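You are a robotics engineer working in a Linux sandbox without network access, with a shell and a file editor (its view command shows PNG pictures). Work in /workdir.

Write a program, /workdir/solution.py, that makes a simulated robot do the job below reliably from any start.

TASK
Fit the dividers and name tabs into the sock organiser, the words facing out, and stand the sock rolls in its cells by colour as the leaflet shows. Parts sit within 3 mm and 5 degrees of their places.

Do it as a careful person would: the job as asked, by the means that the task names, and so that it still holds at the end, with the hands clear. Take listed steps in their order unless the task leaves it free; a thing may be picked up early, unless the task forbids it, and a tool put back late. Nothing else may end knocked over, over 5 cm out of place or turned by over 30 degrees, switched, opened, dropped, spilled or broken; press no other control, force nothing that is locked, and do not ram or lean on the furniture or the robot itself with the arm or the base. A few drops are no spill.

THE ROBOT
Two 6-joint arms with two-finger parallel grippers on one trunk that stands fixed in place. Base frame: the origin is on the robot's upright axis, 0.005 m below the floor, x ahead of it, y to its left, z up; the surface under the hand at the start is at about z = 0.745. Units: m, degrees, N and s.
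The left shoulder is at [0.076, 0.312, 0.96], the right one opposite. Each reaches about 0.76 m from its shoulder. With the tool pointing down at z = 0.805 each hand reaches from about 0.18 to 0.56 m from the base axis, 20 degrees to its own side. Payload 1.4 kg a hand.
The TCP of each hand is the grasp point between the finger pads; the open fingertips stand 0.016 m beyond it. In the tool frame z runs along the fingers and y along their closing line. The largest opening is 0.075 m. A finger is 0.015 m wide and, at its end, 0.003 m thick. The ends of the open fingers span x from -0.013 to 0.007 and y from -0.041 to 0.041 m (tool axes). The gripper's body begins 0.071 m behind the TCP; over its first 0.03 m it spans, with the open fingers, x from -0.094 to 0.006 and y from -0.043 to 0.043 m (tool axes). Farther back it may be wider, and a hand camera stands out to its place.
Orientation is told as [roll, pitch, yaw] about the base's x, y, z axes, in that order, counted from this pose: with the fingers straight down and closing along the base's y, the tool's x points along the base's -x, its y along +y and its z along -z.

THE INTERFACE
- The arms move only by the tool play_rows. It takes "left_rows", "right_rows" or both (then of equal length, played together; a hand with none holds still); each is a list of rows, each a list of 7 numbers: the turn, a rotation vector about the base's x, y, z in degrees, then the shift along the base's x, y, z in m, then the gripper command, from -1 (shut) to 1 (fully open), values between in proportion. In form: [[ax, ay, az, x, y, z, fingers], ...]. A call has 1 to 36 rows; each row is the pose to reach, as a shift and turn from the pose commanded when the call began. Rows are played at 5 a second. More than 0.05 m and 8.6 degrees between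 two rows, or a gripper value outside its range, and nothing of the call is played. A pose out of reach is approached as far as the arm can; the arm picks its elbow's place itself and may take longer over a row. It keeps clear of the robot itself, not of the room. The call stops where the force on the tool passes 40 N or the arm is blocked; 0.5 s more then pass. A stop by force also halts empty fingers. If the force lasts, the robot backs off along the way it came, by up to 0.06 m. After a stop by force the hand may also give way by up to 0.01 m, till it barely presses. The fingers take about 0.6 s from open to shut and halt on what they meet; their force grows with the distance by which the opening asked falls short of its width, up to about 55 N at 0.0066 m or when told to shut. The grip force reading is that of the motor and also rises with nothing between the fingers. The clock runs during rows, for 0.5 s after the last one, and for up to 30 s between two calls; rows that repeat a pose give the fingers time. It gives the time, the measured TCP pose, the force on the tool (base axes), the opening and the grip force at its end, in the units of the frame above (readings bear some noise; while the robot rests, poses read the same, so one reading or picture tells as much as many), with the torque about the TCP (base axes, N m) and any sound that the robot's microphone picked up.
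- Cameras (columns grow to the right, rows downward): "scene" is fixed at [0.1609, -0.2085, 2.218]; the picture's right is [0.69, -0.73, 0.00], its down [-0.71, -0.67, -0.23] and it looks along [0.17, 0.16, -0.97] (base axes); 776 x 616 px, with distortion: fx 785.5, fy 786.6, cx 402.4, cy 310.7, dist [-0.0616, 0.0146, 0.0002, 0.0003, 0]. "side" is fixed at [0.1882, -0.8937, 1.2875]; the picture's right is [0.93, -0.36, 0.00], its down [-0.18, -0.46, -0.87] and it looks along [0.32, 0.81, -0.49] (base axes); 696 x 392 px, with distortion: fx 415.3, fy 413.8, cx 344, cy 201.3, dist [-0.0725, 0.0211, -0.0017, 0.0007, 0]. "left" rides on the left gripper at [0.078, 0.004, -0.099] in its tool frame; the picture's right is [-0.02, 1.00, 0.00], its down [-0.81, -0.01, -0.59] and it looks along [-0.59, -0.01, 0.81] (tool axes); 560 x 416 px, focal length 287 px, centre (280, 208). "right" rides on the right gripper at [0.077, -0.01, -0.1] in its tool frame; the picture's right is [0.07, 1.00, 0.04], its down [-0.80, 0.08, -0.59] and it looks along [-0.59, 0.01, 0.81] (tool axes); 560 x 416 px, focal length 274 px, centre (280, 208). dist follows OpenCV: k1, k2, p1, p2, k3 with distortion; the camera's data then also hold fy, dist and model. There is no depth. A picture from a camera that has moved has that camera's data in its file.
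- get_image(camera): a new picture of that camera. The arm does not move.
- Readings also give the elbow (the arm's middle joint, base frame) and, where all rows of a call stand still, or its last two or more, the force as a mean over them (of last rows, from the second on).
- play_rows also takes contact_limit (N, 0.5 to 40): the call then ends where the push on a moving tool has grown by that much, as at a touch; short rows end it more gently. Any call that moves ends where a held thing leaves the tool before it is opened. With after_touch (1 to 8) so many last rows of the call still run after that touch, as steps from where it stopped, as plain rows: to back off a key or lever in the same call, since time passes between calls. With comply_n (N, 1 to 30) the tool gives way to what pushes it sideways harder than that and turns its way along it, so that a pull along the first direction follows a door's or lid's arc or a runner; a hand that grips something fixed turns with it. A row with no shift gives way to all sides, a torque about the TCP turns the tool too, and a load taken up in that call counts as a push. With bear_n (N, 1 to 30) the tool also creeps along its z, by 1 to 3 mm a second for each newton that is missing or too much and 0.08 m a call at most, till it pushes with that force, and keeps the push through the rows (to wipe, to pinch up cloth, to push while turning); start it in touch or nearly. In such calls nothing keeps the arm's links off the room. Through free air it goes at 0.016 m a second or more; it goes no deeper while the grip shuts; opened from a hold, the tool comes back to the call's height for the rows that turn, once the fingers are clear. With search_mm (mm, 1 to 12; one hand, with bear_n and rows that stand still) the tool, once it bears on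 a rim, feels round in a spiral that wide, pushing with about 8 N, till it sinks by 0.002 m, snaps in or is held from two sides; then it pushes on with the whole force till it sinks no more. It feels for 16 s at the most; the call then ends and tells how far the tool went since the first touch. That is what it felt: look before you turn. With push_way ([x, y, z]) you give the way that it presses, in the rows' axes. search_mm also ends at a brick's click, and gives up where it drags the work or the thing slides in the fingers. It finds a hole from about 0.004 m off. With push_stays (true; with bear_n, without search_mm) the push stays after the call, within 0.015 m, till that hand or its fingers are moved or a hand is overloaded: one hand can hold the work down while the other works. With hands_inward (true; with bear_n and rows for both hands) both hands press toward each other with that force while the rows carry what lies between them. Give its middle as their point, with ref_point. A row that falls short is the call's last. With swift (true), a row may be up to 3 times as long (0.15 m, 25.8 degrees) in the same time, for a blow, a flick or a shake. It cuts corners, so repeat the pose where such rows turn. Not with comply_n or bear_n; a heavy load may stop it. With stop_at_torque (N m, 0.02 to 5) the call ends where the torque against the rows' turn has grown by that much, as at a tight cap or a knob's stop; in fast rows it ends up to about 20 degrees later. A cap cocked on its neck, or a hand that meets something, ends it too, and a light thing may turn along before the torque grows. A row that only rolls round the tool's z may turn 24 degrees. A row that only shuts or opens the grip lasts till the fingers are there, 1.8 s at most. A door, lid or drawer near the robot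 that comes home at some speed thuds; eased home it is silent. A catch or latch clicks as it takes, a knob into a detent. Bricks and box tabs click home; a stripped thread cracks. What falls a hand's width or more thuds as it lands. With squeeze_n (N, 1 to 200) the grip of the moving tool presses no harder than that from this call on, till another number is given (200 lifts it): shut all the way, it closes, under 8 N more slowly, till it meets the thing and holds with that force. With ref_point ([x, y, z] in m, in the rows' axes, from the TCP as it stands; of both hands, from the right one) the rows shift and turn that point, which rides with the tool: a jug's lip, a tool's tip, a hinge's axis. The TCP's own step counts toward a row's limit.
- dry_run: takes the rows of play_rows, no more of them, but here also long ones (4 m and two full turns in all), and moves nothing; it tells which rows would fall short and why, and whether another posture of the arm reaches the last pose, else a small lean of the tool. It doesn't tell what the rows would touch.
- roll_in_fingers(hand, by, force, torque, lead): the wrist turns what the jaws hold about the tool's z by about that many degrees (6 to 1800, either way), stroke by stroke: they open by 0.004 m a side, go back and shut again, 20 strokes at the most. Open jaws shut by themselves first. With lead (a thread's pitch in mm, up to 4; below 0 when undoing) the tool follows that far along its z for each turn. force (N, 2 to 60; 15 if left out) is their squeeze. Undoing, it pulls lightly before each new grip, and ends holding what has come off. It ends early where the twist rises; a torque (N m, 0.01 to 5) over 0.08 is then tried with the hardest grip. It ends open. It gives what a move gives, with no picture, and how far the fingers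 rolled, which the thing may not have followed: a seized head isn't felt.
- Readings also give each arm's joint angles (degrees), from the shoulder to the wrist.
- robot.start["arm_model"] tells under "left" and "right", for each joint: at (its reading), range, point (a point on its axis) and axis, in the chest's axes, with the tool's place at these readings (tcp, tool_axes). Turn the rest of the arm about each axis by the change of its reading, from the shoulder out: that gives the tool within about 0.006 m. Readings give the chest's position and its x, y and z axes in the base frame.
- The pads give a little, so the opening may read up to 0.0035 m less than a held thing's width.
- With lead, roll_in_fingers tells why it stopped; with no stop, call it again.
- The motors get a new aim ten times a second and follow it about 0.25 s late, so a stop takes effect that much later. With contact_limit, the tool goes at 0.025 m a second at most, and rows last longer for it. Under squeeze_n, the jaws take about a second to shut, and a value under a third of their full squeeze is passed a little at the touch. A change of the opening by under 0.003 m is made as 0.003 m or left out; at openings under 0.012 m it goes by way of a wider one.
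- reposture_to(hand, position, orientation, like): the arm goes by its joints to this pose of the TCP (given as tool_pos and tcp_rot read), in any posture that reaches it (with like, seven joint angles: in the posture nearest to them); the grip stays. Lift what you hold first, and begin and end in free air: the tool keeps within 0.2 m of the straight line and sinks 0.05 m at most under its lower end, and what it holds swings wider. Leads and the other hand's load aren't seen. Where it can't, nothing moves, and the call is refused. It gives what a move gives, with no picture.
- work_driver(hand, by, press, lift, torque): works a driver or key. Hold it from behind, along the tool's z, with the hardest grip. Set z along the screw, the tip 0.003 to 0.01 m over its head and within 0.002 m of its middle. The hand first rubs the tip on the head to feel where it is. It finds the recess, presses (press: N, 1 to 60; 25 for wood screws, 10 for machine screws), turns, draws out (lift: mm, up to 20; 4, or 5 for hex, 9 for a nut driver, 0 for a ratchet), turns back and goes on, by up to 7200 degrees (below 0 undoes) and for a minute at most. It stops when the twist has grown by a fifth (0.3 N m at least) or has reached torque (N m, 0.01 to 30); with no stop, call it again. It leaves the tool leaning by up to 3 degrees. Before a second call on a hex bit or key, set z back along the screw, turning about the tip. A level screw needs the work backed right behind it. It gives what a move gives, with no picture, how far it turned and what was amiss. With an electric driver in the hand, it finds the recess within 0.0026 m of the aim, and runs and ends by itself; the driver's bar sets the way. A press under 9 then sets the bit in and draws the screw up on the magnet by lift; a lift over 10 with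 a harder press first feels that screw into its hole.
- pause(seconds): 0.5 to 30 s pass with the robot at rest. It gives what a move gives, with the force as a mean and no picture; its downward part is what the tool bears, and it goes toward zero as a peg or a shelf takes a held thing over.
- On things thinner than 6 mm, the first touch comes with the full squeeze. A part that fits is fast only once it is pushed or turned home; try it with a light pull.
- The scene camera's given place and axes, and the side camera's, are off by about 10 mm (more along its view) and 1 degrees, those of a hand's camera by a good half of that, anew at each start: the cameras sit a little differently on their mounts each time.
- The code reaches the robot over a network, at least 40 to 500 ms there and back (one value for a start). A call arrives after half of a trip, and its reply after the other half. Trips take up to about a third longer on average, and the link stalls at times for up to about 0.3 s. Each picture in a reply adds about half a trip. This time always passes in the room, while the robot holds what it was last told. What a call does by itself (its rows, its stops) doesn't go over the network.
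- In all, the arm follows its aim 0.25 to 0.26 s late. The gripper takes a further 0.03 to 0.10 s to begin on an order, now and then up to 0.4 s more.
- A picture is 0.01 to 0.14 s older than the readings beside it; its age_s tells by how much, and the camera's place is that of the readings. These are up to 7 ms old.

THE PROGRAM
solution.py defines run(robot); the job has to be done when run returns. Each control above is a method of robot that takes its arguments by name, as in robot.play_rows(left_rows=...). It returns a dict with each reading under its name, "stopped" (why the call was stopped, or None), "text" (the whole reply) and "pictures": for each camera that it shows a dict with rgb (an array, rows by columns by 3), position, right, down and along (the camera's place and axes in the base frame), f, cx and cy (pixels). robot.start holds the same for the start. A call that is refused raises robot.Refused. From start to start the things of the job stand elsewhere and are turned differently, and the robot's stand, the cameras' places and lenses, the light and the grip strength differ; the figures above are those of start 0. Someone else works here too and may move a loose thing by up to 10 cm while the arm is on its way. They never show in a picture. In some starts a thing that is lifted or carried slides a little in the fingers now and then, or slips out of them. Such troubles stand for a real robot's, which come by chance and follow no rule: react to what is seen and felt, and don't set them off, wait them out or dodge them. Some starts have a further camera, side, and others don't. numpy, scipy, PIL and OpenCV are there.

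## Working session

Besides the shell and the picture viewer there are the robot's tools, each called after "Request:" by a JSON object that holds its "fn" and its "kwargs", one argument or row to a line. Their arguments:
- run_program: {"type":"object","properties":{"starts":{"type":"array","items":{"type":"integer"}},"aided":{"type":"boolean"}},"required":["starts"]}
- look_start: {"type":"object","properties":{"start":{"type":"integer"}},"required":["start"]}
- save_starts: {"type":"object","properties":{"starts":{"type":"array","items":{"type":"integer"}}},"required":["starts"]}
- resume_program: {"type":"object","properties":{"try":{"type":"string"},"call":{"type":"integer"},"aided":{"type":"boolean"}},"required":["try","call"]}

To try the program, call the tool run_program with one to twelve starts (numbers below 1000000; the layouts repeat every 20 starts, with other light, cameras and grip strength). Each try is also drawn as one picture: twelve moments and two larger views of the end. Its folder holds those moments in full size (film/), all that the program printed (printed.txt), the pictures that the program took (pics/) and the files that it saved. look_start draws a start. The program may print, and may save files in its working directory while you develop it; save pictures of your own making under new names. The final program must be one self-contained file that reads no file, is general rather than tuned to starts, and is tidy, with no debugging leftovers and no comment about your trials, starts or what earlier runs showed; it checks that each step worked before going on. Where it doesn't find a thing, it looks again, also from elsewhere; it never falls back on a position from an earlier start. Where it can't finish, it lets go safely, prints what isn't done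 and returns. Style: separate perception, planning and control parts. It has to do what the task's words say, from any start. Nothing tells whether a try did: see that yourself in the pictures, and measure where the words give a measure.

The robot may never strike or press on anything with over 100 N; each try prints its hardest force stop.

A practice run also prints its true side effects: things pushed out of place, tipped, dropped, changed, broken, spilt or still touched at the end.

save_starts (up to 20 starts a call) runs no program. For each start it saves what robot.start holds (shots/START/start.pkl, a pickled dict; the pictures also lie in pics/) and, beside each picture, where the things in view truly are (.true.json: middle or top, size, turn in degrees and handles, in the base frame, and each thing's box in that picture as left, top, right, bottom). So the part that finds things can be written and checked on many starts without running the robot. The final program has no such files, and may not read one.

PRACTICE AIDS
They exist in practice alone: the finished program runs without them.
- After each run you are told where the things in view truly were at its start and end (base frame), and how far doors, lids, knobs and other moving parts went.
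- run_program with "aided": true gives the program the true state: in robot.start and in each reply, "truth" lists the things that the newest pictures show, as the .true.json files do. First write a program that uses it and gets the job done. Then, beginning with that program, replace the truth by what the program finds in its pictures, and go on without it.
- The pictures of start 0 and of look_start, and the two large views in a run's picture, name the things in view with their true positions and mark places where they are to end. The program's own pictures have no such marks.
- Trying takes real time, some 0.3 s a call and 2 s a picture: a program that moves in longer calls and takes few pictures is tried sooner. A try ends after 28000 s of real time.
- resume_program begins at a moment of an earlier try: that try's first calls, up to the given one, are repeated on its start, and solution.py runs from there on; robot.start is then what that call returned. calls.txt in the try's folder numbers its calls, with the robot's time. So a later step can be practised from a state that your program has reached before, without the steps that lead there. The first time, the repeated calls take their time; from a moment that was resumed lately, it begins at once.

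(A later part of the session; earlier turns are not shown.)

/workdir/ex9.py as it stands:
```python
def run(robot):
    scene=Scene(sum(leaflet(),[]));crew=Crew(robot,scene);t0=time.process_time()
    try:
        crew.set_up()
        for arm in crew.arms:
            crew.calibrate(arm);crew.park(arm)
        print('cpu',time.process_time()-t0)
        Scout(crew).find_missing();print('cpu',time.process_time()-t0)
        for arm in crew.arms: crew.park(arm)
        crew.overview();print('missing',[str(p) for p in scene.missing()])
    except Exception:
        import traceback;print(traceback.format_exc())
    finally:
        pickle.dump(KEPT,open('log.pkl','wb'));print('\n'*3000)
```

```bash
cd /workdir && cat src/k_arm.py src/l_crew.py src/l_scout.py src/m_move.py
```

```text
# =============================================================================
# Control: the arms
# =============================================================================

class Setback(Exception):
    """A step didn't go as planned; the job looks again and makes a new plan."""


class Arm:
    """Moves one arm by its joints' readings and tells where its tool truly is."""

    ROWS_PER_CALL = 36
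    SLACK = 0.15 * DEG
    FRICTION = np.radians([0.16, 0.45, 0.18, 0.25, 0.26, 0.2])

    def __init__(self, robot, side):
        self.robot, self.side, self.reply = robot, side, robot.start
        self.kinematics = Kinematics(robot.start, side)
        self.calibration = None
        self.q = self.aim = self.kinematics.inverse(self.read_tool)[0]
        self.play, self.droop = np.zeros(6), np.zeros(3)
        self.grip = self.opening
        self.load, self.held = None, None

    def __str__(self):
        return f"{self.side} hand"

    def reading(self, name):
        return self.reply[f"{self.side}_{name}"]

    @property
    def read_tool(self):
        turn = Rotation.from_euler("xyz", self.reading("tcp_rot"), degrees=True).as_matrix()
        return pose(self.reading("tool_pos"), turn @ TOOL_DOWN)

    @property
    def tool(self):
        return self.calibration.tool(self.q, self.play)

    @property
    def opening(self):
        return self.reading("width")

    def hand(self):
        return hand_parts(self.tool, self.opening)

    def links(self):
        return arm_parts(self.calibration.frames(self.q), self.tool @ self.calibration.seat)

    def _note(self, reply):
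        self.reply = reply
        coarse = self.kinematics.from_reading(self.reading("joint angles"))
        tools = self.kinematics.forward(coarse + np.vstack([np.zeros(6), np.eye(6)]) * 0.1 * DEG)
        scale = np.repeat([0.1 * MM, 0.1 * DEG], 3)
        change = (between(tools[0], tools[1:]) / scale).T
        fine = np.linalg.solve(change.T @ change + 0.3 * np.eye(6), change.T @ (between(tools[0], self.read_tool) / scale))
        q = coarse + fine * 0.1 * DEG
        self.q, self.play = q, np.clip(self.play + (q - self.q) / self.SLACK, -1, 1)

    def send(self, aims, **options):
        """Plays one row for each joint vector; gives the reason if the call was stopped."""
        aims = np.atleast_2d(aims)
        for first in range(0, len(aims), self.ROWS_PER_CALL):
            batch = aims[first:first + self.ROWS_PER_CALL]
            start, tools = self.kinematics.forward(self.aim), self.kinematics.forward(batch)
            rows = np.c_[rotvec(tools[:, :3, :3] @ start[:3, :3].T) / DEG, tools[:, :3, 3] - start[:3, 3],
                         np.full(len(batch), np.clip(2 * self.grip / WIDEST - 1, -1, 1))]
            self._note(self.robot.play_rows(**{f"{self.side}_rows": rows.tolist()}, **options))
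            self.aim, reason = batch[-1], self.reply["stopped"]
            if reason or "out of reach" in self.reply["text"]:
                log("!!", reason, [line for line in self.reply["text"].splitlines() if "reach" in line or "sound" in line], (batch[[0, -1]] / DEG).round())
                distance, angle = gap(tools[-1], self.read_tool)
                self._take_up_slack()
                if reason or distance > 0.01 or angle > 2 * DEG:
                    return reason or "it fell short"
        return None

    def _take_up_slack(self):
        """After a stop the commanded pose is unknown; this makes it the pose that the tool has."""
        self.aim = self.q
        try:
            self._note(self.robot.reposture_to(hand=self.side, position=list(self.reading("tool_pos")),
                                               orientation=list(self.reading("tcp_rot")), like=list(self.reading("joint angles"))))
        except self.robot.Refused:
            self.droop = np.zeros(3)
        log("!! resync", (self.q - self.aim) / DEG, self.reply["text"][:12])

    def run(self, aims, **options):
        reason = self.send(aims, **options)
        if reason:
            raise Setback(f"the {self} was stopped: {reason}")

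    def paced(self, way, step=0.03, turn=7 * DEG):
        """Joint vectors along a way, so close together that the tool keeps to these steps."""
        way = np.vstack([self.aim, way])
        fine = np.concatenate([np.linspace(a, b, 40, endpoint=False) for a, b in zip(way, way[1:])] + [way[-1:]])
        tools = self.kinematics.forward(fine)
        distances, angles = gap(tools[:-1], tools[1:])
        joints = np.abs(np.diff(fine, axis=0)).max(axis=1)
        clock = np.r_[0, np.cumsum(np.max([distances / step, angles / turn, joints / turn], axis=0) + 1e-9)]
        ticks = np.linspace(0, clock[-1], int(np.ceil(clock[-1])) + 1)[1:]
        return np.stack([np.interp(ticks, clock, joint) for joint in fine.T], axis=1)

    def glide(self, tool, step=0.02):
        """Moves the tool straight to a pose, leading each joint by its friction and play."""
        distance, angle = gap(self.tool, tool)
        line = blend(self.tool, tool, np.linspace(0, 1, int(max(distance / step, angle / (5 * DEG))) + 2))
        q, room = self.calibration.joints(shifted(line, self.droop))
        if room[1:].min() < 0.3 * DEG:
            raise Setback(f"the {self} can't reach that far")
        way = np.tanh(2 * np.diff(q, axis=0) / self.FRICTION)
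        play = np.clip(self.play + 2 * way, -1, 1) * self.calibration.values[Calibration.PLAY]
        self.run(q[1:] + way * self.FRICTION - play)

    def miss(self, tool):
        """How far the tool, or the farthest end of its load, is from a pose: sideways and upward."""
        points = np.zeros((1, 3)) if self.load is None else apply(self.held, self.load.shape.corners)
        offsets = apply(self.tool, points) - apply(tool, points)
        return np.hypot(offsets[:, 0], offsets[:, 1]).max(), self.tool[2, 3] - tool[2, 3]

    def settle(self, tool, sideways, upward, tries=6):
        """Corrects the tool in free air till it is within these distances of a pose."""
        for _ in range(tries):
            aside, above = self.miss(tool)
            if aside < sideways and abs(above) < upward:
                break
            self.glide(tool)
            self.droop = np.clip(self.droop + 0.2 * (tool - self.tool)[:3, 3], -3 * MM, 3 * MM)
        log("   settle", _, (np.array(self.miss(tool)) / MM).round(1), (self.droop / MM).round(1))

    def set_grip(self, opening, **options):
        self.grip = opening
        self.run(self.aim, **options)


class Scene:
    """What is known of the things on the table. A part that isn't found has the pose near which it is expected."""

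    def __init__(self, slots):
        self.tray, self.organiser = Thing("tray", TRAY, pose()), Thing("organiser", ORGANISER, pose())
        self.parts = [Thing(slot.kind, slot.shape, pose(STOCK[slot.kind]), slot.colour, found=False) for slot in slots]
        self._ground = (None, None)

    def standing(self, but=None):
        return [thing for thing in [self.tray, self.organiser] + self.parts if thing.found and thing is not but]

    def missing(self, *shapes):
        return [part for part in self.parts if not part.found and (not shapes or part.shape in shapes)]

    def ground(self, but=None):
        things = self.standing(but)
        state = np.array([thing.pose for thing in things]).tobytes()
        if self._ground[0] != state:
            self._ground = (state, Ground(things))
        return self._ground[1]


class Crew:
    """Both arms and the cameras: gets about and looks."""

    PARKED = np.radians([80, 7, 7, -14, 0, 0])

    def __init__(self, robot, scene):
        self.robot, self.scene = robot, scene
        self.arms = [Arm(robot, "left"), Arm(robot, "right")]
        self.rng = np.random.default_rng(0)
        self.overhead = None

    def other(self, arm):
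        return self.arms[arm is self.arms[0]]

    def space(self, arm, but=None):
        other = self.other(arm)
        return Space(arm.calibration, self.scene.ground(but), arm_balls(other.calibration.frames(other.q)))

    def parking(self, arm):
        return self.PARKED * (np.sign(arm.kinematics.foot[1]), 1, 1, 1, 1, 1)

    def travel(self, arm, goal, insist=True):
        """Brings an arm, and what it holds, through free air to a posture; the other arm makes way if it must."""
        space = self.space(arm, arm.load)
        gate = space.gate(arm.tool)
        if gate is not None:
            arm.glide(gate)
        load = np.zeros((0, 3)) if arm.load is None else apply(arm.held, arm.load.shape.skin(0.008))
        way = space.route(arm.q, goal, max(arm.grip, arm.opening), load, self.rng)
        if way is not None:
            arm.run(arm.paced(way))
        elif insist:
            self.park(self.other(arm), insist=False)
            self.travel(arm, goal, insist=False)
        else:
            raise Setback(f"there is no free way for the {arm}")

    def park(self, arm, insist=True):
        if np.abs(arm.q - self.parking(arm)).max() > 2 * DEG:
            self.travel(arm, self.parking(arm), insist)

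    def reach(self, arm, tool):
        """Brings a tool through free air to a pose."""
        gate = self.space(arm, arm.load).gate(tool)
        self.travel(arm, arm.calibration.joints(tool if gate is None else gate)[0])
        if gate is not None:
            arm.glide(tool)

    def take_view(self, arm, target, distances, rating, space=None):
        """Brings a camera to the best rated of the free viewpoints of a target; tells whether there was one."""
        space = space or self.space(arm)
        q, cameras = space.viewpoints(target, distances, self.rng)
        apart = np.flatnonzero(space.arm_clearance(q[:600]) > 0.025)[:200]
        q, cameras = q[apart], cameras[apart]
        goal = space.first_clear(q[np.argsort(0.04 * np.abs(q - arm.q).max(axis=1, initial=0) - rating(cameras))], WIDEST, 0.02)
        way = None if goal is None else self.space(arm).route(arm.q, goal, WIDEST, np.zeros((0, 3)), self.rng)
        if way is not None:
            arm.grip = WIDEST
            arm.run(arm.paced(way))
        return way is not None

    def picture(self, camera):
        return self.robot.get_image(camera=camera)["pictures"][camera]

    def overview(self):
        view = View(self.picture("scene"))
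        view.pose = self.overhead
        view.blocked = view.silhouette([part for arm in self.arms for part in arm.hand() + arm.links()], 5)
        keep("scene", view, parts=[(t.kind, t.colour, t.pose) for t in self.scene.parts if t.found])
        return view

    def look(self, arm):
        """A located picture from a hand's camera; the arm's calibration learns from it."""
        view, other = View(self.picture(arm.side)), self.other(arm)
        expected, covariance = arm.calibration.camera(arm.q, arm.play)
        view.pose = expected
        for carrier in self.arms:
            if carrier.load:
                carrier.load.pose = carrier.tool @ carrier.held
        view.blocked = (view.silhouette(arm.hand(), 4 if len(arm.calibration.pictures) > 4 else 16)
                        | view.silhouette(other.hand(), 4) | view.silhouette(other.links(), 6))
        fit = locate_hand_camera(view, covariance, [self.scene.tray, self.scene.organiser], self.scene.standing())
        share, count = fit.support()
        log("      look", arm.side, round(share, 2), round(count), (between(expected, view.pose) / np.repeat([MM, DEG], 3)).round(2))
        if share > 0.38 and count > 40:
            view.doubt = 6 * fit.covariance[view]
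            arm.calibration.learn_picture(arm.q, arm.play, view.pose, view.doubt)
        else:
            view.pose, view.doubt = expected, covariance
        keep("look", view, side=arm.side, q=arm.q, play=arm.play, aim=arm.aim, tool=arm.tool, opening=arm.opening, cov=view.doubt, share=share, count=count, parts=[(t.kind, t.colour, t.pose) for t in self.scene.parts if t.found], t=arm.reply['t'])
        return view

    def set_up(self):
        """Finds the tray, then learns each arm's true geometry from a few unlike views of it."""
        for arm in self.arms:
            arm.send(arm.paced(self.parking(arm)))
        view = View(self.picture("scene"))
        if locate_scene_camera(view, self.scene.tray, self.scene.organiser) < 0.35:
            raise Setback("the tray with the organiser isn't seen")
        self.overhead = view.pose
        base = level(0, 0, 0, heading(view.pose @ inv(view.told)))
        base = shifted(base, view.pose[:3, 3] - apply(base, view.told[:3, 3]))
        for arm in self.arms:
            seat = inv(arm.read_tool) @ View(self.picture(arm.side)).told
            arm.calibration = Calibration(arm.kinematics, base, seat)
        return view

    def calibrate(self, arm):
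        calibration = arm.calibration
        for turn in range(8):
            space = self.space(arm)
            target = np.array([-0.02, np.sign(arm.kinematics.foot[1]) * (0.0, 0.06, 0.12)[turn % 3], 0.075])
            q, _ = space.viewpoints(target, (0.2, 0.3) if turn < 2 else (0.14, 0.28), self.rng)
            q = q[:400]
            worth = calibration.worth(q) if turn else calibration.tool(q)[:, 2, 2] * -10
            self.travel(arm, space.first_clear(q[np.argsort(0.5 * np.abs(q - arm.q).max(axis=1) - worth)], WIDEST, 0.03 if turn else 0.06))
            self.look(arm)


class Scout:
    """Finds the parts whose places aren't known, with pictures taken while nothing else is being moved."""

    def __init__(self, crew):
        self.crew, self.scene, self.views = crew, crew.scene, []
        for arm in crew.arms:
            crew.park(arm)
        self.overview = crew.overview()

    def close_views(self, thing, count):
        """Views that show a thing well from unlike directions; new ones are taken as needed."""
        top = np.r_[thing.pose[:2, 3], max(apply(thing.pose, thing.shape.corners)[:, 2].max(), 0.03)]
        for attempt in range(count + 1):
            views, rays = [], np.zeros((0, 3))
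            for view in sorted(self.views, key=lambda view: gap(view.pose, thing.pose)[0]):
                ray = view.pose[:3, 3] - top
                framed = view.shows(view.project(apply(thing.pose, thing.shape.skin(0.01)))).mean() > 0.8
                if framed and np.linalg.norm(ray) < 0.3 + thing.shape.radius and np.all(rays @ unit(ray) < np.cos(25 * DEG)):
                    views, rays = views + [view], np.vstack([rays, unit(ray)])
            if len(views) >= count or attempt == count or not self._add_view(top, rays):
                return views[:4]

    def _add_view(self, target, rays):
        def rating(cameras):
            toward = cameras[:, :3, 3] - target
            return 0.5 * np.minimum(unit(toward)[:, 2], 0.75) - (unit(toward) @ rays.T).max(axis=1, initial=0.4) - np.linalg.norm(toward, axis=1)

        for arm in self.crew.arms[::1 if target[1] > 0 else -1]:
            if self.crew.take_view(arm, target, (0.18, 0.27), rating):
                self.views.append(self.crew.look(arm))
                return True
        return False

    def find_missing(self):
        for shapes, count in (((ROLL,), 2), ((LONG_DIVIDER, SHORT_DIVIDER), 2), ((TAB,), 3)):
            for thorough in (False, True):
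                if self.scene.missing(*shapes):
                    self._hunt(shapes, count + thorough, thorough)

    def _hunt(self, shapes, count, thorough):
        wanted, found = self.scene.missing(*shapes), []
        for part in wanted:
            self.close_views(part, count)
        charts = [Chart(view, self.scene.standing()) for view in self.views[-5:] + [self.overview]]
        spots = np.array([part.pose[:3, 3] for part in wanted])
        radius = 1.0 if thorough else 0.16 + 0.012 * len(wanted)
        for lead in leads(shapes[-1], lying_turns(shapes[-1], thorough), charts, spots, radius, len(wanted) + 4):
            views = self.close_views(Thing("", shapes[-1], lead), count) + [self.overview]
            thing, trust, merit = max((pin_down(shape, lead, views, self.scene.standing()) for shape in shapes if self.scene.missing(shape)),
                                      key=lambda result: result[2])
            log("   pinned", len(views), round(trust, 2), round(merit), (thing.pose[:3, 3] / MM).round(1), (rotvec(thing.pose[:3, :3]) / DEG).round())
            if trust > PLAUSIBLE:
                part = self.scene.missing(thing.shape)[0]
                part.pose, part.views, part.found = thing.pose, views, True
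                found.append(part)
            if len(found) == len(wanted):
                break
        if wanted[0].colour and found:
            self._tell_apart(found, wanted)

    def _tell_apart(self, found, wanted):
        """Shares the wanted parts' colours out among those that were found."""
        tints = [tint(part, part.views, self.scene.standing()) for part in found]
        order = linear_sum_assignment([[off_colour(seen, part) ** 2 for part in wanted] for seen in tints])[1]
        colours = [wanted[k].colour for k in order] + [part.colour for k, part in enumerate(wanted) if k not in order]
        for part, colour in zip(found + self.scene.missing(found[0].shape), colours):
            part.colour = colour
        log("   tints", [(p.colour, round(np.angle(t) / DEG), round(abs(t), 2)) for p, t in zip(found, tints)])


# =============================================================================
# Control: taking a part and setting it down
# =============================================================================

class Transfer:
    """One move of one part, watched by the other hand's camera."""

    def __init__(self, crew, part, move):
        self.crew, self.scene, self.part, self.move = crew, crew.scene, part, move
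        self.arm, self.watcher, self.ways = move.arm, crew.other(move.arm), handling(part.shape)
        self.cameras = [self.arm]

    def run(self):
        self.arm.grip = self.move.take.opening
        self.crew.reach(self.arm, self.move.take.hover)
        self.post_watcher()
        self.take()
        self.set_down()

    def post_watcher(self):
        """Puts the idle hand where it sees the part come to its place and is out of the working arm's way."""
        crew, move, calibration = self.crew, self.move, self.arm.calibration
        stops = calibration.joints(np.array([move.take.tool, move.take.hover, shifted(move.leave.hover, 0.01 * Z), move.leave.tool]))[0]
        way = np.concatenate([np.linspace(a, b, 6) for a, b in zip(stops, stops[1:])])
        space = Space(self.watcher.calibration, self.scene.ground(), arm_balls(calibration.frames(way)).reshape(-1, 3))
        points = apply(move.leave.hover @ inv(move.grip), self.part.shape.skin(0.01))
        target, hand = points.mean(axis=0), hand_parts(move.leave.hover, move.width)

        def rating(cameras):
            eyes = cameras[:, :3, 3]
            seen = [1 - np.any([h.shape.hides(apply(inv(h.pose), eye), apply(inv(h.pose), points[::len(points) // 30 + 1]))
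                                for h in hand], axis=0).mean() for eye in eyes]
            rays = unit(eyes - target)
            return seen * (0.4 + abs(rays @ move.leave.tool[:3, 1])) * np.minimum(rays[:, 2] / 0.6, 1) * 0.3 / np.linalg.norm(eyes - target, axis=1)

        if crew.take_view(self.watcher, target, (0.22, 0.42), rating, space):
            self.cameras.append(self.watcher)
        else:
            crew.park(self.watcher, insist=False)

    def lower(self, tool, precision):
        """Goes down in short steps, which the soft arm can't press hard; gives the height left where it is held up."""
        arm = self.arm
        top = tool + pose(unit(Z - tool[2, 1] * tool[:3, 1]) * max(arm.miss(tool)[1], 0)) - pose()
        for stage in blend(top, tool, np.linspace(0, 1, int(gap(top, tool)[0] / 0.013) + 2)[1:]):
            arm.glide(stage, 0.007)
            log("   stage", (np.array(arm.miss(stage)) / MM).round(1), arm.reading("force"))
            if arm.miss(stage)[1] > 4 * MM:
                break
            if arm.miss(stage)[0] > 2 * precision:
                arm.glide(stage)
        return arm.miss(tool)[1]

    def take(self):
        crew, arm, part, stance = self.crew, self.arm, self.part, self.move.take
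        planned = part.pose
        view = crew.look(arm)
        fit = follow(part, part.views + [view], self.scene.standing(), spread(1.5, 1.5, 1, 1, 1, 1))
        log("   hover", np.array(fit.support(view)), between(planned, part.pose) / np.repeat([MM, DEG], 3))
        tool, hover = (part.pose @ inv(planned) @ end for end in (stance.tool, stance.hover))
        depth = apply(part.pose, part.shape.corners)[:, 2].max() - apply(tool, finger_points()[0])[:, 2].min()
        arm.settle(blend(tool, hover, min((depth + 0.008) / self.ways.lift, 1)), MM, 2.5 * MM)
        if self.lower(tool, MM) > 4 * MM:
            raise Setback(f"the fingers met something on their way down to the {part}")
        arm.settle(tool, MM, MM, 4)
        arm.set_grip(0, squeeze_n=self.ways.squeeze)
        log("   shut", arm.opening, arm.reading("finger_force"), (np.array(arm.miss(tool)) / MM).round(1))
        if not -0.15 * self.move.width - 3.8 * MM < arm.opening - self.move.width < 3 * MM:
            raise Setback(f"the fingers didn't close on the {part} as they should")
        held = inv(arm.tool) @ part.pose
        held = pose(rotation=turn_onto(held[:3, :3] @ (inv(part.pose) @ tool)[:3, 1], Y)) @ held
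        arm.load, arm.held, part.views = part, shifted(held, -held[1, 3] * Y), []
        arm.glide(hover, 0.012)

    def measure_load(self, doubt):
        """Sees how the part now sits in the fingers; gives how far its ends are from where they were thought to be."""
        arm, part = self.arm, self.part
        views = [self.crew.look(camera) for camera in self.cameras]
        tool = views[0].pose @ inv(arm.calibration.seat)
        part.pose = tool @ arm.held
        turn, lever = arm.held[:3, :3].T, np.cross(arm.held[:3, 3], np.eye(3))
        own = np.block([[turn, turn @ lever], [0 * turn, turn]])
        start = part.pose
        loose = follow(part, views, self.scene.standing(), own @ spread(10, 0.7, 8, 0.7, 15, 0.7) @ own.T)
        slid, part.pose = part.pose, start
        fit = follow(part, views, self.scene.standing(), own @ doubt @ own.T)
        log("   merits", round(fit.merit()), round(loose.merit()), between(inv(start) @ tool, inv(slid) @ tool) / np.repeat([MM, DEG], 3))
        if loose.merit() > fit.merit() + 0.08 * loose.support()[1]:
            fit, part.pose = loose, slid
        before, arm.held = arm.held, inv(arm.tool) @ part.pose
        log("   load", np.array([fit.support(v) for v in views]).ravel(), between(inv(before), inv(arm.held)) / np.repeat([MM, DEG], 3), arm.opening)
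        return np.linalg.norm(apply(before, part.shape.corners) - apply(arm.held, part.shape.corners), axis=1).max()

    def set_down(self):
        crew, arm, part, move = self.crew, self.arm, self.part, self.move
        crew.reach(arm, shifted(move.leave.hover, 0.01 * Z))
        self.measure_load(spread(1, 0.7, 1, 0.7, 1, 0.7))
        turns = gap(move.place @ self.ways.twins @ inv(arm.held), move.leave.tool)[1]
        twins = self.ways.twins[turns < turns.min() + 12 * DEG]
        stance = one_of(stances(crew.space(arm, part), self.ways, inv(arm.held)[None], np.array([move.width]), move.place, self.ways.releases, twins), 0)
        log("   leave", np.array([stance.cost, *gap(stance.tool, move.leave.tool)]) * (1, 1000, 57))
        if not np.isfinite(stance.cost):
            twin = self.ways.twins[turns.argmin()]
            stance = Stance(0, *(shifted(move.place @ twin @ inv(arm.held), Z * h) if h is not None else move.leave.opening for h in (0, None, self.ways.lift)))
        arm.glide(shifted(stance.hover, 0.005 * Z))
        arm.settle(stance.hover, MM, 2 * MM)
        self.measure_load(spread(1, 0.7, 1, 0.7, 1, 0.7))
        left = self.lower(stance.tool, MM)
        log("   left", left / MM)
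        if left < 4 * MM:
            arm.settle(stance.tool, MM, 1.5 * MM, 2)
        arm.load = None
        part.pose = move.place
        arm.set_grip(stance.opening)
        arm.glide(stance.hover, 0.012)
        part.views = [crew.look(camera) for camera in self.cameras]
        fit = follow(part, part.views, self.scene.standing(), spread(2, 2, 3, 2, 2, 2))
        log("   placed", np.array([fit.support(v) for v in part.views]).ravel(), between(move.place, part.pose) / np.repeat([MM, DEG], 3))
```

```bash
cd /workdir && python3 build.py ex9.py && cat lib0.py lib1.py show.py lg.sh par.sh t37.py && ls runs | tail -20
```

```text
import pickle,json,numpy as np,cv2,os
def st(i): return pickle.load(open(f'shots/{i}/start.pkl','rb'))
def truth(i):
    out={}
    for c in ['scene','side','left','right']:
        p=f'shots/{i}/pics/000_{c}.true.json'
        if os.path.exists(p):
            for t in json.load(open(p))['things']:
                out[(t['name'],tuple(t.get('centre',t.get('top'))))]=t
    return list(out.values())
def save(n,rgb): cv2.imwrite('v/'+n,cv2.cvtColor(rgb,cv2.COLOR_RGB2BGR))
def grid(ims,n=2):
    ims=list(ims)
    h=max(i.shape[0] for i in ims);w=max(i.shape[1] for i in ims)
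    ims=[cv2.copyMakeBorder(np.ascontiguousarray(i),0,h-i.shape[0],0,w-i.shape[1],cv2.BORDER_CONSTANT) for i in ims]
    while len(ims)%n: ims.append(np.zeros_like(ims[0]))
    return np.vstack([np.hstack(ims[i:i+n]) for i in range(0,len(ims),n)])
def up(im,k): return cv2.resize(im,None,fx=k,fy=k,interpolation=cv2.INTER_CUBIC if k>1 else cv2.INTER_AREA)
def runlog(r):
    import glob
    return pickle.load(open(glob.glob(f'runs/{r}*log.pkl' if r.endswith('/') else f'runs/{r}*/log.pkl')[0],'rb'))
np.set_printoptions(precision=4,suppress=True,linewidth=170)
def camR(p):
    from scipy.spatial.transform import Rotation as Rot
    return Rot.from_matrix(np.array([p['right'],p['down'],p['along']]).T).as_matrix()
def proj(p,X):
    c=(np.asarray(X,float)-p['position'])@camR(p); x=c[...,0]/c[...,2]; y=c[...,1]/c[...,2]
    if 'dist' in p:
        k1,k2,p1,p2,k3=p['dist']; r=x*x+y*y; d=1+k1*r+k2*r*r
        x,y=x*d+2*p1*x*y+p2*(r+2*x*x),y*d+p1*(r+2*y*y)+2*p2*x*y
    return np.stack([p['f']*x+p['cx'],p.get('fy',p['f'])*y+p['cy']],-1)
def org(i):
    t=[t for t in truth(i) if t['name']=='sock organiser'][0]
    a=np.radians(t['yaw']+90); R=np.array([[np.cos(a),-np.sin(a),0],[np.sin(a),np.cos(a),0],[0,0,1]])
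    return np.array([*t['centre'][:2],t['foot_top_z'][0]]),R
def rd(r,s):
    from scipy.spatial.transform import Rotation
    T=np.eye(4);T[:3,3]=r[s+'_tool_pos'];T[:3,:3]=Rotation.from_euler('xyz',r[s+'_tcp_rot'],degrees=True).as_matrix()@np.diag([-1.,1,-1]);return T
from lib0 import *
from sol import *
import time
def draw(v,things,scen=None,k=2,col=(0,255,0),sp=3):
    im=up(v.rgb,k)
    b=cv2.resize(v.blocked,im.shape[1::-1],interpolation=cv2.INTER_NEAREST);im[cv2.morphologyEx(b,cv2.MORPH_GRADIENT,np.ones((2,2)))>0]=(255,0,255)
    for t in things:
        s=Sighting(v,t,scen if scen is not None else things,sp)
        for x,y in (v.project(apply(t.pose,s.points))+.5)*k-.5: cv2.circle(im,(int(round(x)),int(round(y))),1 if k>=2 else 0,col,-1)
    return im
def true_world(i):
    o,R=org(i);W=pose(o,R)
    th=[Thing('tray',TRAY,pose()),Thing('organiser',ORGANISER,pose())]
    for t in truth(i):
        if 'div' in t['name']: th.append(Thing(t['name'],SHORT_DIVIDER if 'short' in t['name'] else LONG_DIVIDER,inv(W)@level(*t['centre'],t['yaw']*DEG)))
    return W,th
def mmdeg(d): return (np.asarray(d)/np.r_[MM,MM,MM,DEG,DEG,DEG]).round(2)
def mkview(e):
    v=View(e['picture']);v.pose=e['pose'];v.blocked=np.unpackbits(e['blocked'])[:v.blocked.size].reshape(v.blocked.shape);return v
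def crop(v,p,mm=32,out=200,im=None,k=1):
    c=v.project(np.array([p]))[0];r=mm*MM*v.focal[0]/apply(inv(v.pose),p)[2]
    s=out/2/r;im=v.rgb if im is None else im
    return cv2.warpAffine(im,np.array([[s/k,0,out/2-s*c[0]+s*(.5/k-.5)],[0,s/k,out/2-s*c[1]+s*(.5/k-.5)]]),(out,out),flags=cv2.INTER_CUBIC)
def cropdraw(v,p,things,scen,mm=32,out=200,col=(255,0,255)):
    im=crop(v,p,mm,out);c=v.project(np.array([p]))[0];s=out/2/(mm*MM*v.focal[0]/apply(inv(v.pose),p)[2])
    for t in things:
        S=Sighting(v,t,scen,2)
        for x,y in (v.project(apply(t.pose,S.points))-c)*s+out/2: cv2.circle(im,(int(round(x)),int(round(y))),1 if out>=260 else 0,col,-1)
    return im
def ideal(i):
    s=st(i);W,th=true_world(i);cal={}
    for side in('left','right'):
        c=Calibration(Kinematics(s,side),inv(W),inv(rd(s,side))@View(s['pictures'][side]).told);cal[side]=c
    return W,th,cal
def tilt(T): return round(float(np.arccos(np.clip(-T[2,2],-1,1))/DEG))
SH={'short divider':SHORT_DIVIDER,'long divider':LONG_DIVIDER,'name tab':TAB,'sock roll':ROLL}
def parts(e): return [Thing(k,SH[k],p,c) for k,c,p in e['parts']]
BASE=[Thing('tray',TRAY,pose()),Thing('organiser',ORGANISER,pose())]
from lib1 import *
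import sys
L=runlog(sys.argv[1]);k=float(sys.argv[2]);ims=[]
for n in sys.argv[3:]:
    e=L[int(n.rstrip('r'))];v=mkview(e);P=parts(e) if 'parts' in e else []
    im=draw(v,[] if n.endswith('r') else P,BASE+P,k);cv2.putText(im,n+' '+e.get('side',''),(3,14),0,.5,(255,255,0));ims.append(im)
save('a.png',grid(ims,min(len(ims),max(1,int(3.1/k)))))
#!/bin/bash
# lg.sh run [extra exclude regex]
grep -v '^$' runs/$1/printed.txt | grep -v -E "${2:-look |stage|settle|took|^plan|^short|^long|name tab \[}" | sed -E 's/np.float64//g; s/([0-9]\.[0-9]{3})[0-9]*/\1/g; s/array//g; s/ +/ /g; s/\[ /[/g' | cut -c1-220
#!/bin/bash
# usage: par.sh script "args1" "args2"
export OMP_NUM_THREADS=1 OPENBLAS_NUM_THREADS=1
python3 $1 $2 > v/o1.txt 2>&1 &
python3 $1 $3 > v/o2.txt 2>&1; wait; cat v/o1.txt v/o2.txt
from lib1 import *
import sys
class FC:
    def __init__(s,L,ov,vs): s.scene=Scene(sum(leaflet(),[]));s.arms=[];s.o=mkview(L[ov])
    def overview(s): return s.o
L=runlog(sys.argv[1]);c=FC(L,0,0);S=Scout(c);S.views=[mkview(e) for e in L[1:19]];t0=time.time()
S.find_missing();print(time.time()-t0)
008_start10
008_start2
009_start10
009_start13
009_start15
009_start17
009_start18
009_start2
011_start2
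012_start10
012_start13
012_start15
012_start2
013_start10
013_start13
013_start15
013_start17
013_start18
013_start2
014_start17
```

Request:
{"fn": "run_program", "kwargs": {
  "starts": [0,1,2,3]
}}

```text
start 0: the program ran to its end; ended at 238 s after 99 calls; force stops 0; side effects: none; picture: runs/016_start0/film.png
truly, at the start (base frame, m): sock organiser middle [0.494, -0.01, 0.777], turned -96.0 degrees; short divider middle [0.477, -0.191, 0.773], turned 172.0 degrees; short divider middle [0.472, -0.216, 0.773], turned 174.0 degrees; short divider middle [0.468, -0.258, 0.773], turned 174.0 degrees; long divider middle [0.457, -0.316, 0.773], turned 174.0 degrees; long divider middle [0.458, -0.341, 0.773], turned 174.0 degrees; yellow name tab middle [0.476, -0.379, 0.76], turned 125.0 degrees; orange name tab middle [0.513, -0.466, 0.752], turned 131.0 degrees; green name tab middle [0.318, -0.434, 0.76], turned -137.0 degrees; yellow sock roll middle [0.496, 0.238, 0.782], turned -129.0 degrees; yellow sock roll middle [0.65, 0.223, 0.782], turned -21.0 degrees; blue sock roll middle [0.753, 0.133, 0.776], turned -50.0 degrees; blue sock roll middle [0.552, 0.347, 0.782], turned 170.0 degrees; white sock roll middle [0.556, 0.137, 0.782], turned 81.0 degrees; white sock roll middle [0.728, 0.255, 0.776], turned 84.0 degrees; red sock roll middle [0.575, 0.244, 0.782], turned 92.0 degrees
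truly, at the end (base frame, m): sock organiser middle [0.494, -0.01, 0.777], turned -96.0 degrees; short divider middle [0.477, -0.191, 0.773], turned 172.0 degrees; short divider middle [0.472, -0.216, 0.773], turned 174.0 degrees; short divider middle [0.468, -0.258, 0.773], turned 174.0 degrees; long divider middle [0.457, -0.316, 0.773], turned 174.0 degrees; long divider middle [0.458, -0.341, 0.773], turned 174.0 degrees; yellow name tab middle [0.476, -0.379, 0.76], turned 125.0 degrees; orange name tab middle [0.513, -0.466, 0.752], turned 131.0 degrees; green name tab middle [0.318, -0.434, 0.76], turned -137.0 degrees; yellow sock roll middle [0.496, 0.238, 0.782], turned -129.0 degrees; yellow sock roll middle [0.65, 0.223, 0.782], turned -21.0 degrees; blue sock roll middle [0.753, 0.133, 0.776], turned -50.0 degrees; blue sock roll middle [0.617, 0.337, 0.782], turned 170.0 degrees; white sock roll middle [0.556, 0.137, 0.782], turned 81.0 degrees; white sock roll middle [0.728, 0.255, 0.776], turned 84.0 degrees; red sock roll middle [0.575, 0.244, 0.782], turned 92.0 degrees

start 1: the program ran to its end; ended at 217 s after 71 calls; force stops 0; side effects: none; picture: runs/016_start1/film.png
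truly, at the start (base frame, m): sock organiser middle [0.362, -0.066, 0.762], turned -97.0 degrees; short divider middle [0.344, -0.23, 0.758], turned 173.0 degrees; short divider middle [0.36, -0.254, 0.758], turned 172.0 degrees; short divider middle [0.334, -0.313, 0.758], turned 173.0 degrees; long divider middle [0.329, -0.355, 0.758], turned 173.0 degrees; long divider middle [0.324, -0.397, 0.758], turned 173.0 degrees; yellow name tab middle [0.318, -0.453, 0.754], turned -97.0 degrees; orange name tab middle [0.402, -0.463, 0.754], turned -97.0 degrees; green name tab middle [0.253, -0.441, 0.745], turned 83.0 degrees; yellow sock roll middle [0.448, 0.253, 0.767], turned 136.0 degrees; yellow sock roll middle [0.261, 0.101, 0.767], turned -90.0 degrees; blue sock roll middle [0.491, 0.096, 0.767], turned 176.0 degrees; blue sock roll middle [0.345, 0.133, 0.767], turned -32.0 degrees; white sock roll middle [0.414, 0.096, 0.767], turned -124.0 degrees; white sock roll middle [0.599, 0.298, 0.761], turned 32.0 degrees; red sock roll middle [0.351, 0.197, 0.767], turned 34.0 degrees
truly, at the end (base frame, m): sock organiser middle [0.362, -0.066, 0.762], turned -97.0 degrees; short divider middle [0.344, -0.23, 0.758], turned 173.0 degrees; short divider middle [0.36, -0.254, 0.758], turned 172.0 degrees; short divider middle [0.334, -0.313, 0.758], turned 173.0 degrees; long divider middle [0.329, -0.355, 0.758], turned 173.0 degrees; long divider middle [0.324, -0.397, 0.758], turned 173.0 degrees; yellow name tab middle [0.318, -0.453, 0.754], turned -97.0 degrees; orange name tab middle [0.402, -0.463, 0.754], turned -97.0 degrees; green name tab middle [0.253, -0.441, 0.745], turned 83.0 degrees; yellow sock roll middle [0.448, 0.253, 0.767], turned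 136.0 degrees; yellow sock roll middle [0.261, 0.101, 0.767], turned -90.0 degrees; blue sock roll middle [0.491, 0.096, 0.767], turned 176.0 degrees; blue sock roll middle [0.345, 0.133, 0.767], turned -32.0 degrees; white sock roll middle [0.414, 0.096, 0.767], turned -124.0 degrees; white sock roll middle [0.599, 0.298, 0.761], turned 32.0 degrees; red sock roll middle [0.351, 0.197, 0.767], turned 34.0 degrees

start 2: the program ran to its end; ended at 230 s after 78 calls; force stops 0; side effects: none; picture: runs/016_start2/film.png
truly, at the start (base frame, m): sock organiser middle [0.437, 0.066, 0.767], turned -94.0 degrees; short divider middle [0.426, -0.078, 0.763], turned -177.0 degrees; short divider middle [0.423, -0.141, 0.763], turned 176.0 degrees; short divider middle [0.41, -0.182, 0.763], turned 177.0 degrees; long divider middle [0.417, -0.224, 0.763], turned 176.0 degrees; long divider middle [0.412, -0.247, 0.763], turned 177.0 degrees; yellow name tab middle [0.37, -0.334, 0.751], turned 64.0 degrees; orange name tab middle [0.462, -0.378, 0.749], turned 42.0 degrees; green name tab middle [0.274, -0.315, 0.749], turned 122.0 degrees; yellow sock roll middle [0.381, 0.252, 0.772], turned 85.0 degrees; yellow sock roll middle [0.485, 0.221, 0.772], turned -140.0 degrees; blue sock roll middle [0.345, 0.328, 0.772], turned -91.0 degrees; blue sock roll middle [0.321, 0.23, 0.772], turned -135.0 degrees; white sock roll middle [0.499, 0.297, 0.772], turned 145.0 degrees; white sock roll middle [0.66, 0.368, 0.766], turned 11.0 degrees; red sock roll middle [0.433, 0.405, 0.772], turned 4.0 degrees
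truly, at the end (base frame, m): sock organiser middle [0.437, 0.066, 0.767], turned -94.0 degrees; short divider middle [0.426, -0.078, 0.763], turned -177.0 degrees; short divider middle [0.423, -0.141, 0.763], turned 176.0 degrees; short divider middle [0.41, -0.182, 0.763], turned 177.0 degrees; long divider middle [0.417, -0.224, 0.763], turned 176.0 degrees; long divider middle [0.412, -0.247, 0.763], turned 177.0 degrees; yellow name tab middle [0.37, -0.334, 0.751], turned 64.0 degrees; orange name tab middle [0.462, -0.378, 0.749], turned 42.0 degrees; green name tab middle [0.274, -0.315, 0.749], turned 122.0 degrees; yellow sock roll middle [0.381, 0.252, 0.772], turned 85.0 degrees; yellow sock roll middle [0.485, 0.221, 0.772], turned -140.0 degrees; blue sock roll middle [0.345, 0.328, 0.772], turned -91.0 degrees; blue sock roll middle [0.321, 0.23, 0.772], turned -135.0 degrees; white sock roll middle [0.499, 0.297, 0.772], turned 145.0 degrees; white sock roll middle [0.66, 0.368, 0.766], turned 11.0 degrees; red sock roll middle [0.433, 0.405, 0.772], turned 4.0 degrees

start 3: the program ran to its end; ended at 199 s after 74 calls; force stops 0; side effects: none; picture: runs/016_start3/film.png
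truly, at the start (base frame, m): sock organiser middle [0.491, 0.076, 0.779], turned -88.0 degrees; short divider middle [0.496, -0.107, 0.775], turned -178.0 degrees; short divider middle [0.5, -0.131, 0.775], turned -178.0 degrees; short divider middle [0.495, -0.155, 0.775], turned 180.0 degrees; long divider middle [0.504, -0.214, 0.775], turned -178.0 degrees; long divider middle [0.506, -0.256, 0.775], turned -178.0 degrees; yellow name tab middle [0.508, -0.313, 0.771], turned -88.0 degrees; orange name tab middle [0.593, -0.31, 0.771], turned -88.0 degrees; green name tab middle [0.377, -0.342, 0.763], turned -165.0 degrees; yellow sock roll middle [0.606, 0.357, 0.784], turned -164.0 degrees; yellow sock roll middle [0.366, 0.415, 0.784], turned -140.0 degrees; blue sock roll middle [0.541, 0.232, 0.784], turned -105.0 degrees; blue sock roll middle [0.522, 0.321, 0.784], turned -166.0 degrees; white sock roll middle [0.463, 0.242, 0.784], turned 108.0 degrees; white sock roll middle [0.606, 0.475, 0.784], turned 104.0 degrees; red sock roll middle [0.455, 0.41, 0.784], turned -172.0 degrees
truly, at the end (base frame, m): sock organiser middle [0.491, 0.076, 0.779], turned -88.0 degrees; short divider middle [0.496, -0.107, 0.775], turned -178.0 degrees; short divider middle [0.5, -0.131, 0.775], turned -178.0 degrees; short divider middle [0.495, -0.155, 0.775], turned 180.0 degrees; long divider middle [0.504, -0.214, 0.775], turned -178.0 degrees; long divider middle [0.506, -0.256, 0.775], turned -178.0 degrees; yellow name tab middle [0.508, -0.313, 0.771], turned -88.0 degrees; orange name tab middle [0.593, -0.31, 0.771], turned -88.0 degrees; green name tab middle [0.377, -0.342, 0.763], turned -165.0 degrees; yellow sock roll middle [0.606, 0.357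, 0.784], turned -164.0 degrees; yellow sock roll middle [0.366, 0.415, 0.784], turned -140.0 degrees; blue sock roll middle [0.541, 0.232, 0.784], turned -105.0 degrees; blue sock roll middle [0.522, 0.321, 0.784], turned -166.0 degrees; white sock roll middle [0.463, 0.242, 0.784], turned 108.0 degrees; white sock roll middle [0.606, 0.475, 0.784], turned 104.0 degrees; red sock roll middle [0.455, 0.41, 0.784], turned -172.0 degrees
```

```bash
cd /workdir && for s in 0 1 2 3; do echo == $s; ./lg.sh 016_start$s 'look |lead'; done
```

```text
== 0
cpu 7.360
 pinned 3 0.65 118 [53. 261.4 30.5] [1. 0. 0.]
 pinned 3 0.37 11 [1.9 333.3 84.6] [30. 18. -45.]
 pinned 3 0.64 139 [-107.6 350.6 30.6] [0. 1. 3.]
 pinned 3 0.66 127 [130.3 248.5 31. ] [-0. -1. -0.]
 pinned 3 0.62 112 [-25.8 246.4 30.2] [1. -1. 0.]
 pinned 4 0.6 169 [-45.3 377.9 30.7] [-2. -1. -0.]
 pinned 4 0.6 166 [-107.1 241.4 30.7] [0. 2. 2.]
 pinned 3 0.65 115 [203.9 289.3 25.9] [-0. -0. 0.]
 pinned 3 0.53 63 [46.3 153.3 29.9] [1. 1. 0.]
 pinned 3 0.54 63 [-102.3 155.1 29.9] [2. -0. 0.]
 pinned 3 0.67 115 [242.3 170.2 25.1] [1. -0. 0.]
 pinned 5 0.6 207 [-43.6 185.6 30.8] [-1. -0. 0.]
 pinned 3 0.2 -56 [-21.9 531.5 52.8] [41. 20. -48.]
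 pinned 3 0.34 -2 [-26.3 447.4 79.8] [-11. 77. -1.]
 pinned 3 0.34 -4 [-76.1 506.3 105.8] [-48. 7. 29.]
 pinned 3 0.24 -50 [-171.7 121.5 86.2] [45. 96. 35.]
 tints [('red', -2, 0.43), ('teal', -168, 0.29), ('yellow', 39, 0.47), ('yellow', 39, 0.45), ('pink', -30, 0.22), ('pink', -23, 0.23), ('white', 29, 0.1), ('white', 30, 0.1), ('teal', 180, 0.29), ('blue', -130, 0.28), ('
 pinned 4 0.2 -82 [-88.8 -570.1 66.5] [66. 65. 87.]
 pinned 4 0.34 -4 [-211.1 549. 56.9] [57. 86. 59.]
 pinned 4 0.41 31 [-145.9 -583.2 52. ] [60. 73. 63.]
 pinned 4 0.21 -80 [-125.4 -362.2 42.1] [78. -11. 11.]
 pinned 4 0.41 33 [-182.9 458.6 30. ] [63. 63. 73.]
 pinned 4 0.63 227 [-0.1 -248.9 22.1] [-0. 0. 0.]
 pinned 3 0.65 188 [-4.5 -307. 21.5] [1. 0. 1.]
 pinned 3 0.73 309 [2.5 -181.7 22.3] [0. -0. -2.]
 pinned 4 0.69 313 [-0.2 -206.8 22.2] [0. -0. 0.]
 pinned 3 0.7 239 [1.7 -307.2 22.2] [-0. 0. 1.]
 pinned 4 0.75 153 [-130.3 -439.9 9.4] [-37. 110. -75.]
 pinned 4 0.69 97 [67.9 -451. 1.4] [-41. -103. 101.]
 pinned 4 0.63 83 [20.9 -368.7 8.6] [-15. -32. 127.]
 tints [('green', 100, 0.29), ('orange', 34, 0.39), ('yellow', 39, 0.5)]
cpu 44.645
missing ['blue sock roll']
== 1
cpu 8.146
 pinned 3 0.61 126 [48.3 327.2 31.2] [1. 0. -2.]
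 pinned 3 0.65 114 [132.5 259.6 31.3] [0. -0. 0.]
 pinned 3 0.63 87 [108.8 175.4 30.9] [0. 1. 0.]
 pinned 3 0.6 89 [27. 246.7 30.1] [2. 0. 0.]
 pinned 3 0.54 86 [-51.6 352.6 31.8] [-2. 0. 0.]
 pinned 3 0.65 98 [-115.9 272.9 30.5] [1. -1. 0.]
 pinned 3 0.61 90 [-41.4 260.5 30.8] [1. -1. 0.]
 pinned 3 0.64 86 [193.9 388.7 25.5] [1. -0. 0.]
 pinned 3 0.6 77 [33.1 166.5 30.8] [-0. -1. 0.]
 pinned 3 0.57 86 [-120.3 154.5 30.5] [-0. -1. 41.]
 pinned 3 0.49 59 [-40.2 195.6 29.8] [0. -1. 45.]
 pinned 3 0.56 82 [-131.4 353.3 30.8] [-0. 0. 1.]
 tints [('yellow', 47, 0.55), ('red', 14, 0.56), ('blue', -130, 0.22), ('teal', 146, 0.17), ('pink', 7, 0.28), ('teal', 161, 0.25), ('red', 15, 0.5), ('white', 49, 0.16), ('white', 53, 0.14), ('yellow', 46, 0.53), ('blue
 pinned 3 0.42 38 [33.8 -331.5 21.9] [4. -0. -0.]
 pinned 3 0.58 232 [18.7 -186.9 22.6] [0. 0. -1.]
 pinned 3 0.63 233 [-0.1 -248.9 22.7] [0. 0. 0.]
 pinned 3 0.59 168 [0.5 -291. 22.4] [0. 0. -0.]
 pinned 3 0.54 120 [-0.3 -332.4 22.2] [1. 0. -0.]
 pinned 4 0.61 292 [-0.1 -248.9 22.6] [0. 0. 0.]
 pinned 4 0.65 118 [-66.4 -384.4 9.2] [-30. -30. 85.]
 pinned 4 0.65 118 [-66.4 -384.4 9.2] [-30. -30. 85.]
 pinned 4 0.66 103 [-0. -390.1 17.8] [0. 1. -90.]
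 tints [('green', 101, 0.46), ('yellow', 101, 0.46), ('orange', 40, 0.54)]
cpu 36.893
missing []
== 2
cpu 7.789
 pinned 3 0.62 111 [44.1 235.4 31. ] [1. 0. -0.]
 pinned 3 0.54 110 [-28.6 338.3 31.5] [-2. -1. 0.]
 pinned 3 0.62 116 [35.4 357.6 31.7] [1. -0. 0.]
 pinned 3 0.63 109 [115.3 270.9 31. ] [1. 2. -0.]
 pinned 3 0.65 115 [200.9 317.1 25.1] [0. 0. 0.]
 pinned 3 0.59 95 [-70.5 182. 31.3] [2. 0. 0.]
 pinned 4 0.58 118 [101.1 165.3 30.5] [-2. 1. -0.]
 pinned 3 0.61 83 [35.6 158.2 30.6] [0. -0. 0.]
 pinned 5 0.62 176 [-38.2 240.2 30.9] [0. -0. 0.]
 pinned 3 0.58 96 [-103.7 330.4 32.1] [0. -0. 1.]
 pinned 3 0.63 104 [-127.6 155.9 30.6] [1. -0. 0.]
 pinned 3 0.59 106 [-111.5 255.7 30.7] [1. -1. 0.]
 tints [('white', 45, 0.12), ('red', -2, 0.41), ('pink', -14, 0.29), ('pink', -8, 0.31), ('white', 43, 0.12), ('yellow', 43, 0.53), ('teal', 159, 0.23), ('yellow', 43, 0.51), ('teal', 168, 0.31), ('red', -3, 0.46), ('blu
 pinned 3 0.7 343 [-0.3 -290.8 22.2] [-0. 0. -0.]
 pinned 3 0.79 282 [-1.1 -144.3 22.3] [0. -0. 7.]
 pinned 3 0.77 285 [-0.1 -206.9 22.1] [0. -0. 0.]
 pinned 3 0.7 343 [-0.3 -290.8 22.2] [-0. 0. -0.]
 pinned 3 0.63 151 [30.6 -313.2 21.6] [0. 0. 1.]
 pinned 5 0.73 164 [-39. -404.2 10.4] [-86. -51. 56.]
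 pinned 4 0.68 128 [-136.2 -391.6 7.6] [-48. -96. 95.]
 pinned 4 0.75 125 [55.9 -441.6 8.1] [-62. -43. 28.]
 tints [('yellow', 47, 0.59), ('green', 121, 0.33), ('orange', 26, 0.69)]
cpu 31.326
missing []
== 3
cpu 7.558
 pinned 3 0.63 111 [130.3 275.1 31.4] [1. 2. -0.]
 pinned 3 0.56 114 [-21. 335.1 31.1] [-1. 4. 14.]
 pinned 4 0.6 163 [59.9 329.4 31.1] [-1. 2. -0.]
 pinned 3 0.6 88 [134.7 393.2 30.2] [0. -1. 0.]
 pinned 3 0.55 92 [-112.2 269. 30.1] [2. -1. 0.]
 pinned 4 0.64 118 [40.9 243.5 31.1] [1. 1. -0.]
 pinned 3 0.62 118 [-20.9 167.7 31.6] [2. -1. 0.]
 pinned 4 0.64 137 [-127.8 184.3 31.5] [0. -1. 0.]
 pinned 3 0.64 121 [-110.8 344.6 31.3] [-1. -1. 0.]
 pinned 3 0.57 53 [56.8 153.5 31.2] [1. 1. 0.]
 pinned 3 0.6 90 [120.2 183.5 31. ] [1. -0. 0.]
 pinned 4 0.64 137 [-43.9 247.8 30.3] [2. -1. 0.]
 tints [('yellow', 36, 0.66), ('red', 2, 0.48), ('red', 2, 0.55), ('white', 29, 0.16), ('teal', 171, 0.21), ('blue', -117, 0.24), ('white', 20, 0.14), ('teal', 174, 0.25), ('yellow', 36, 0.59), ('blue', -120, 0.22), ('pi
 pinned 3 0.65 269 [-0. -332.9 22.1] [0. -0. -0.]
 pinned 4 0.63 313 [-6.1 -230.7 22.3] [0. -0. -3.]
 pinned 4 0.69 312 [-3.7 -183. 22.1] [0. 0. -1.]
 pinned 3 0.66 221 [-0.2 -290.8 21.9] [1. -0. -0.]
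 pinned 3 0.54 121 [33.4 -332.9 22.2] [0. -0. -0.]
 pinned 5 0.74 122 [0.1 -389.9 17.9] [1. -0. -90.]
 pinned 4 0.62 85 [-133. -412.3 10.5] [-14. 102. -138.]
 pinned 5 0.65 88 [85.1 -389.8 17.5] [-0. 1. -90.]
 tints [('yellow', 37, 0.51), ('green', 104, 0.38), ('orange', 17, 0.55)]
cpu 34.173
missing []
```

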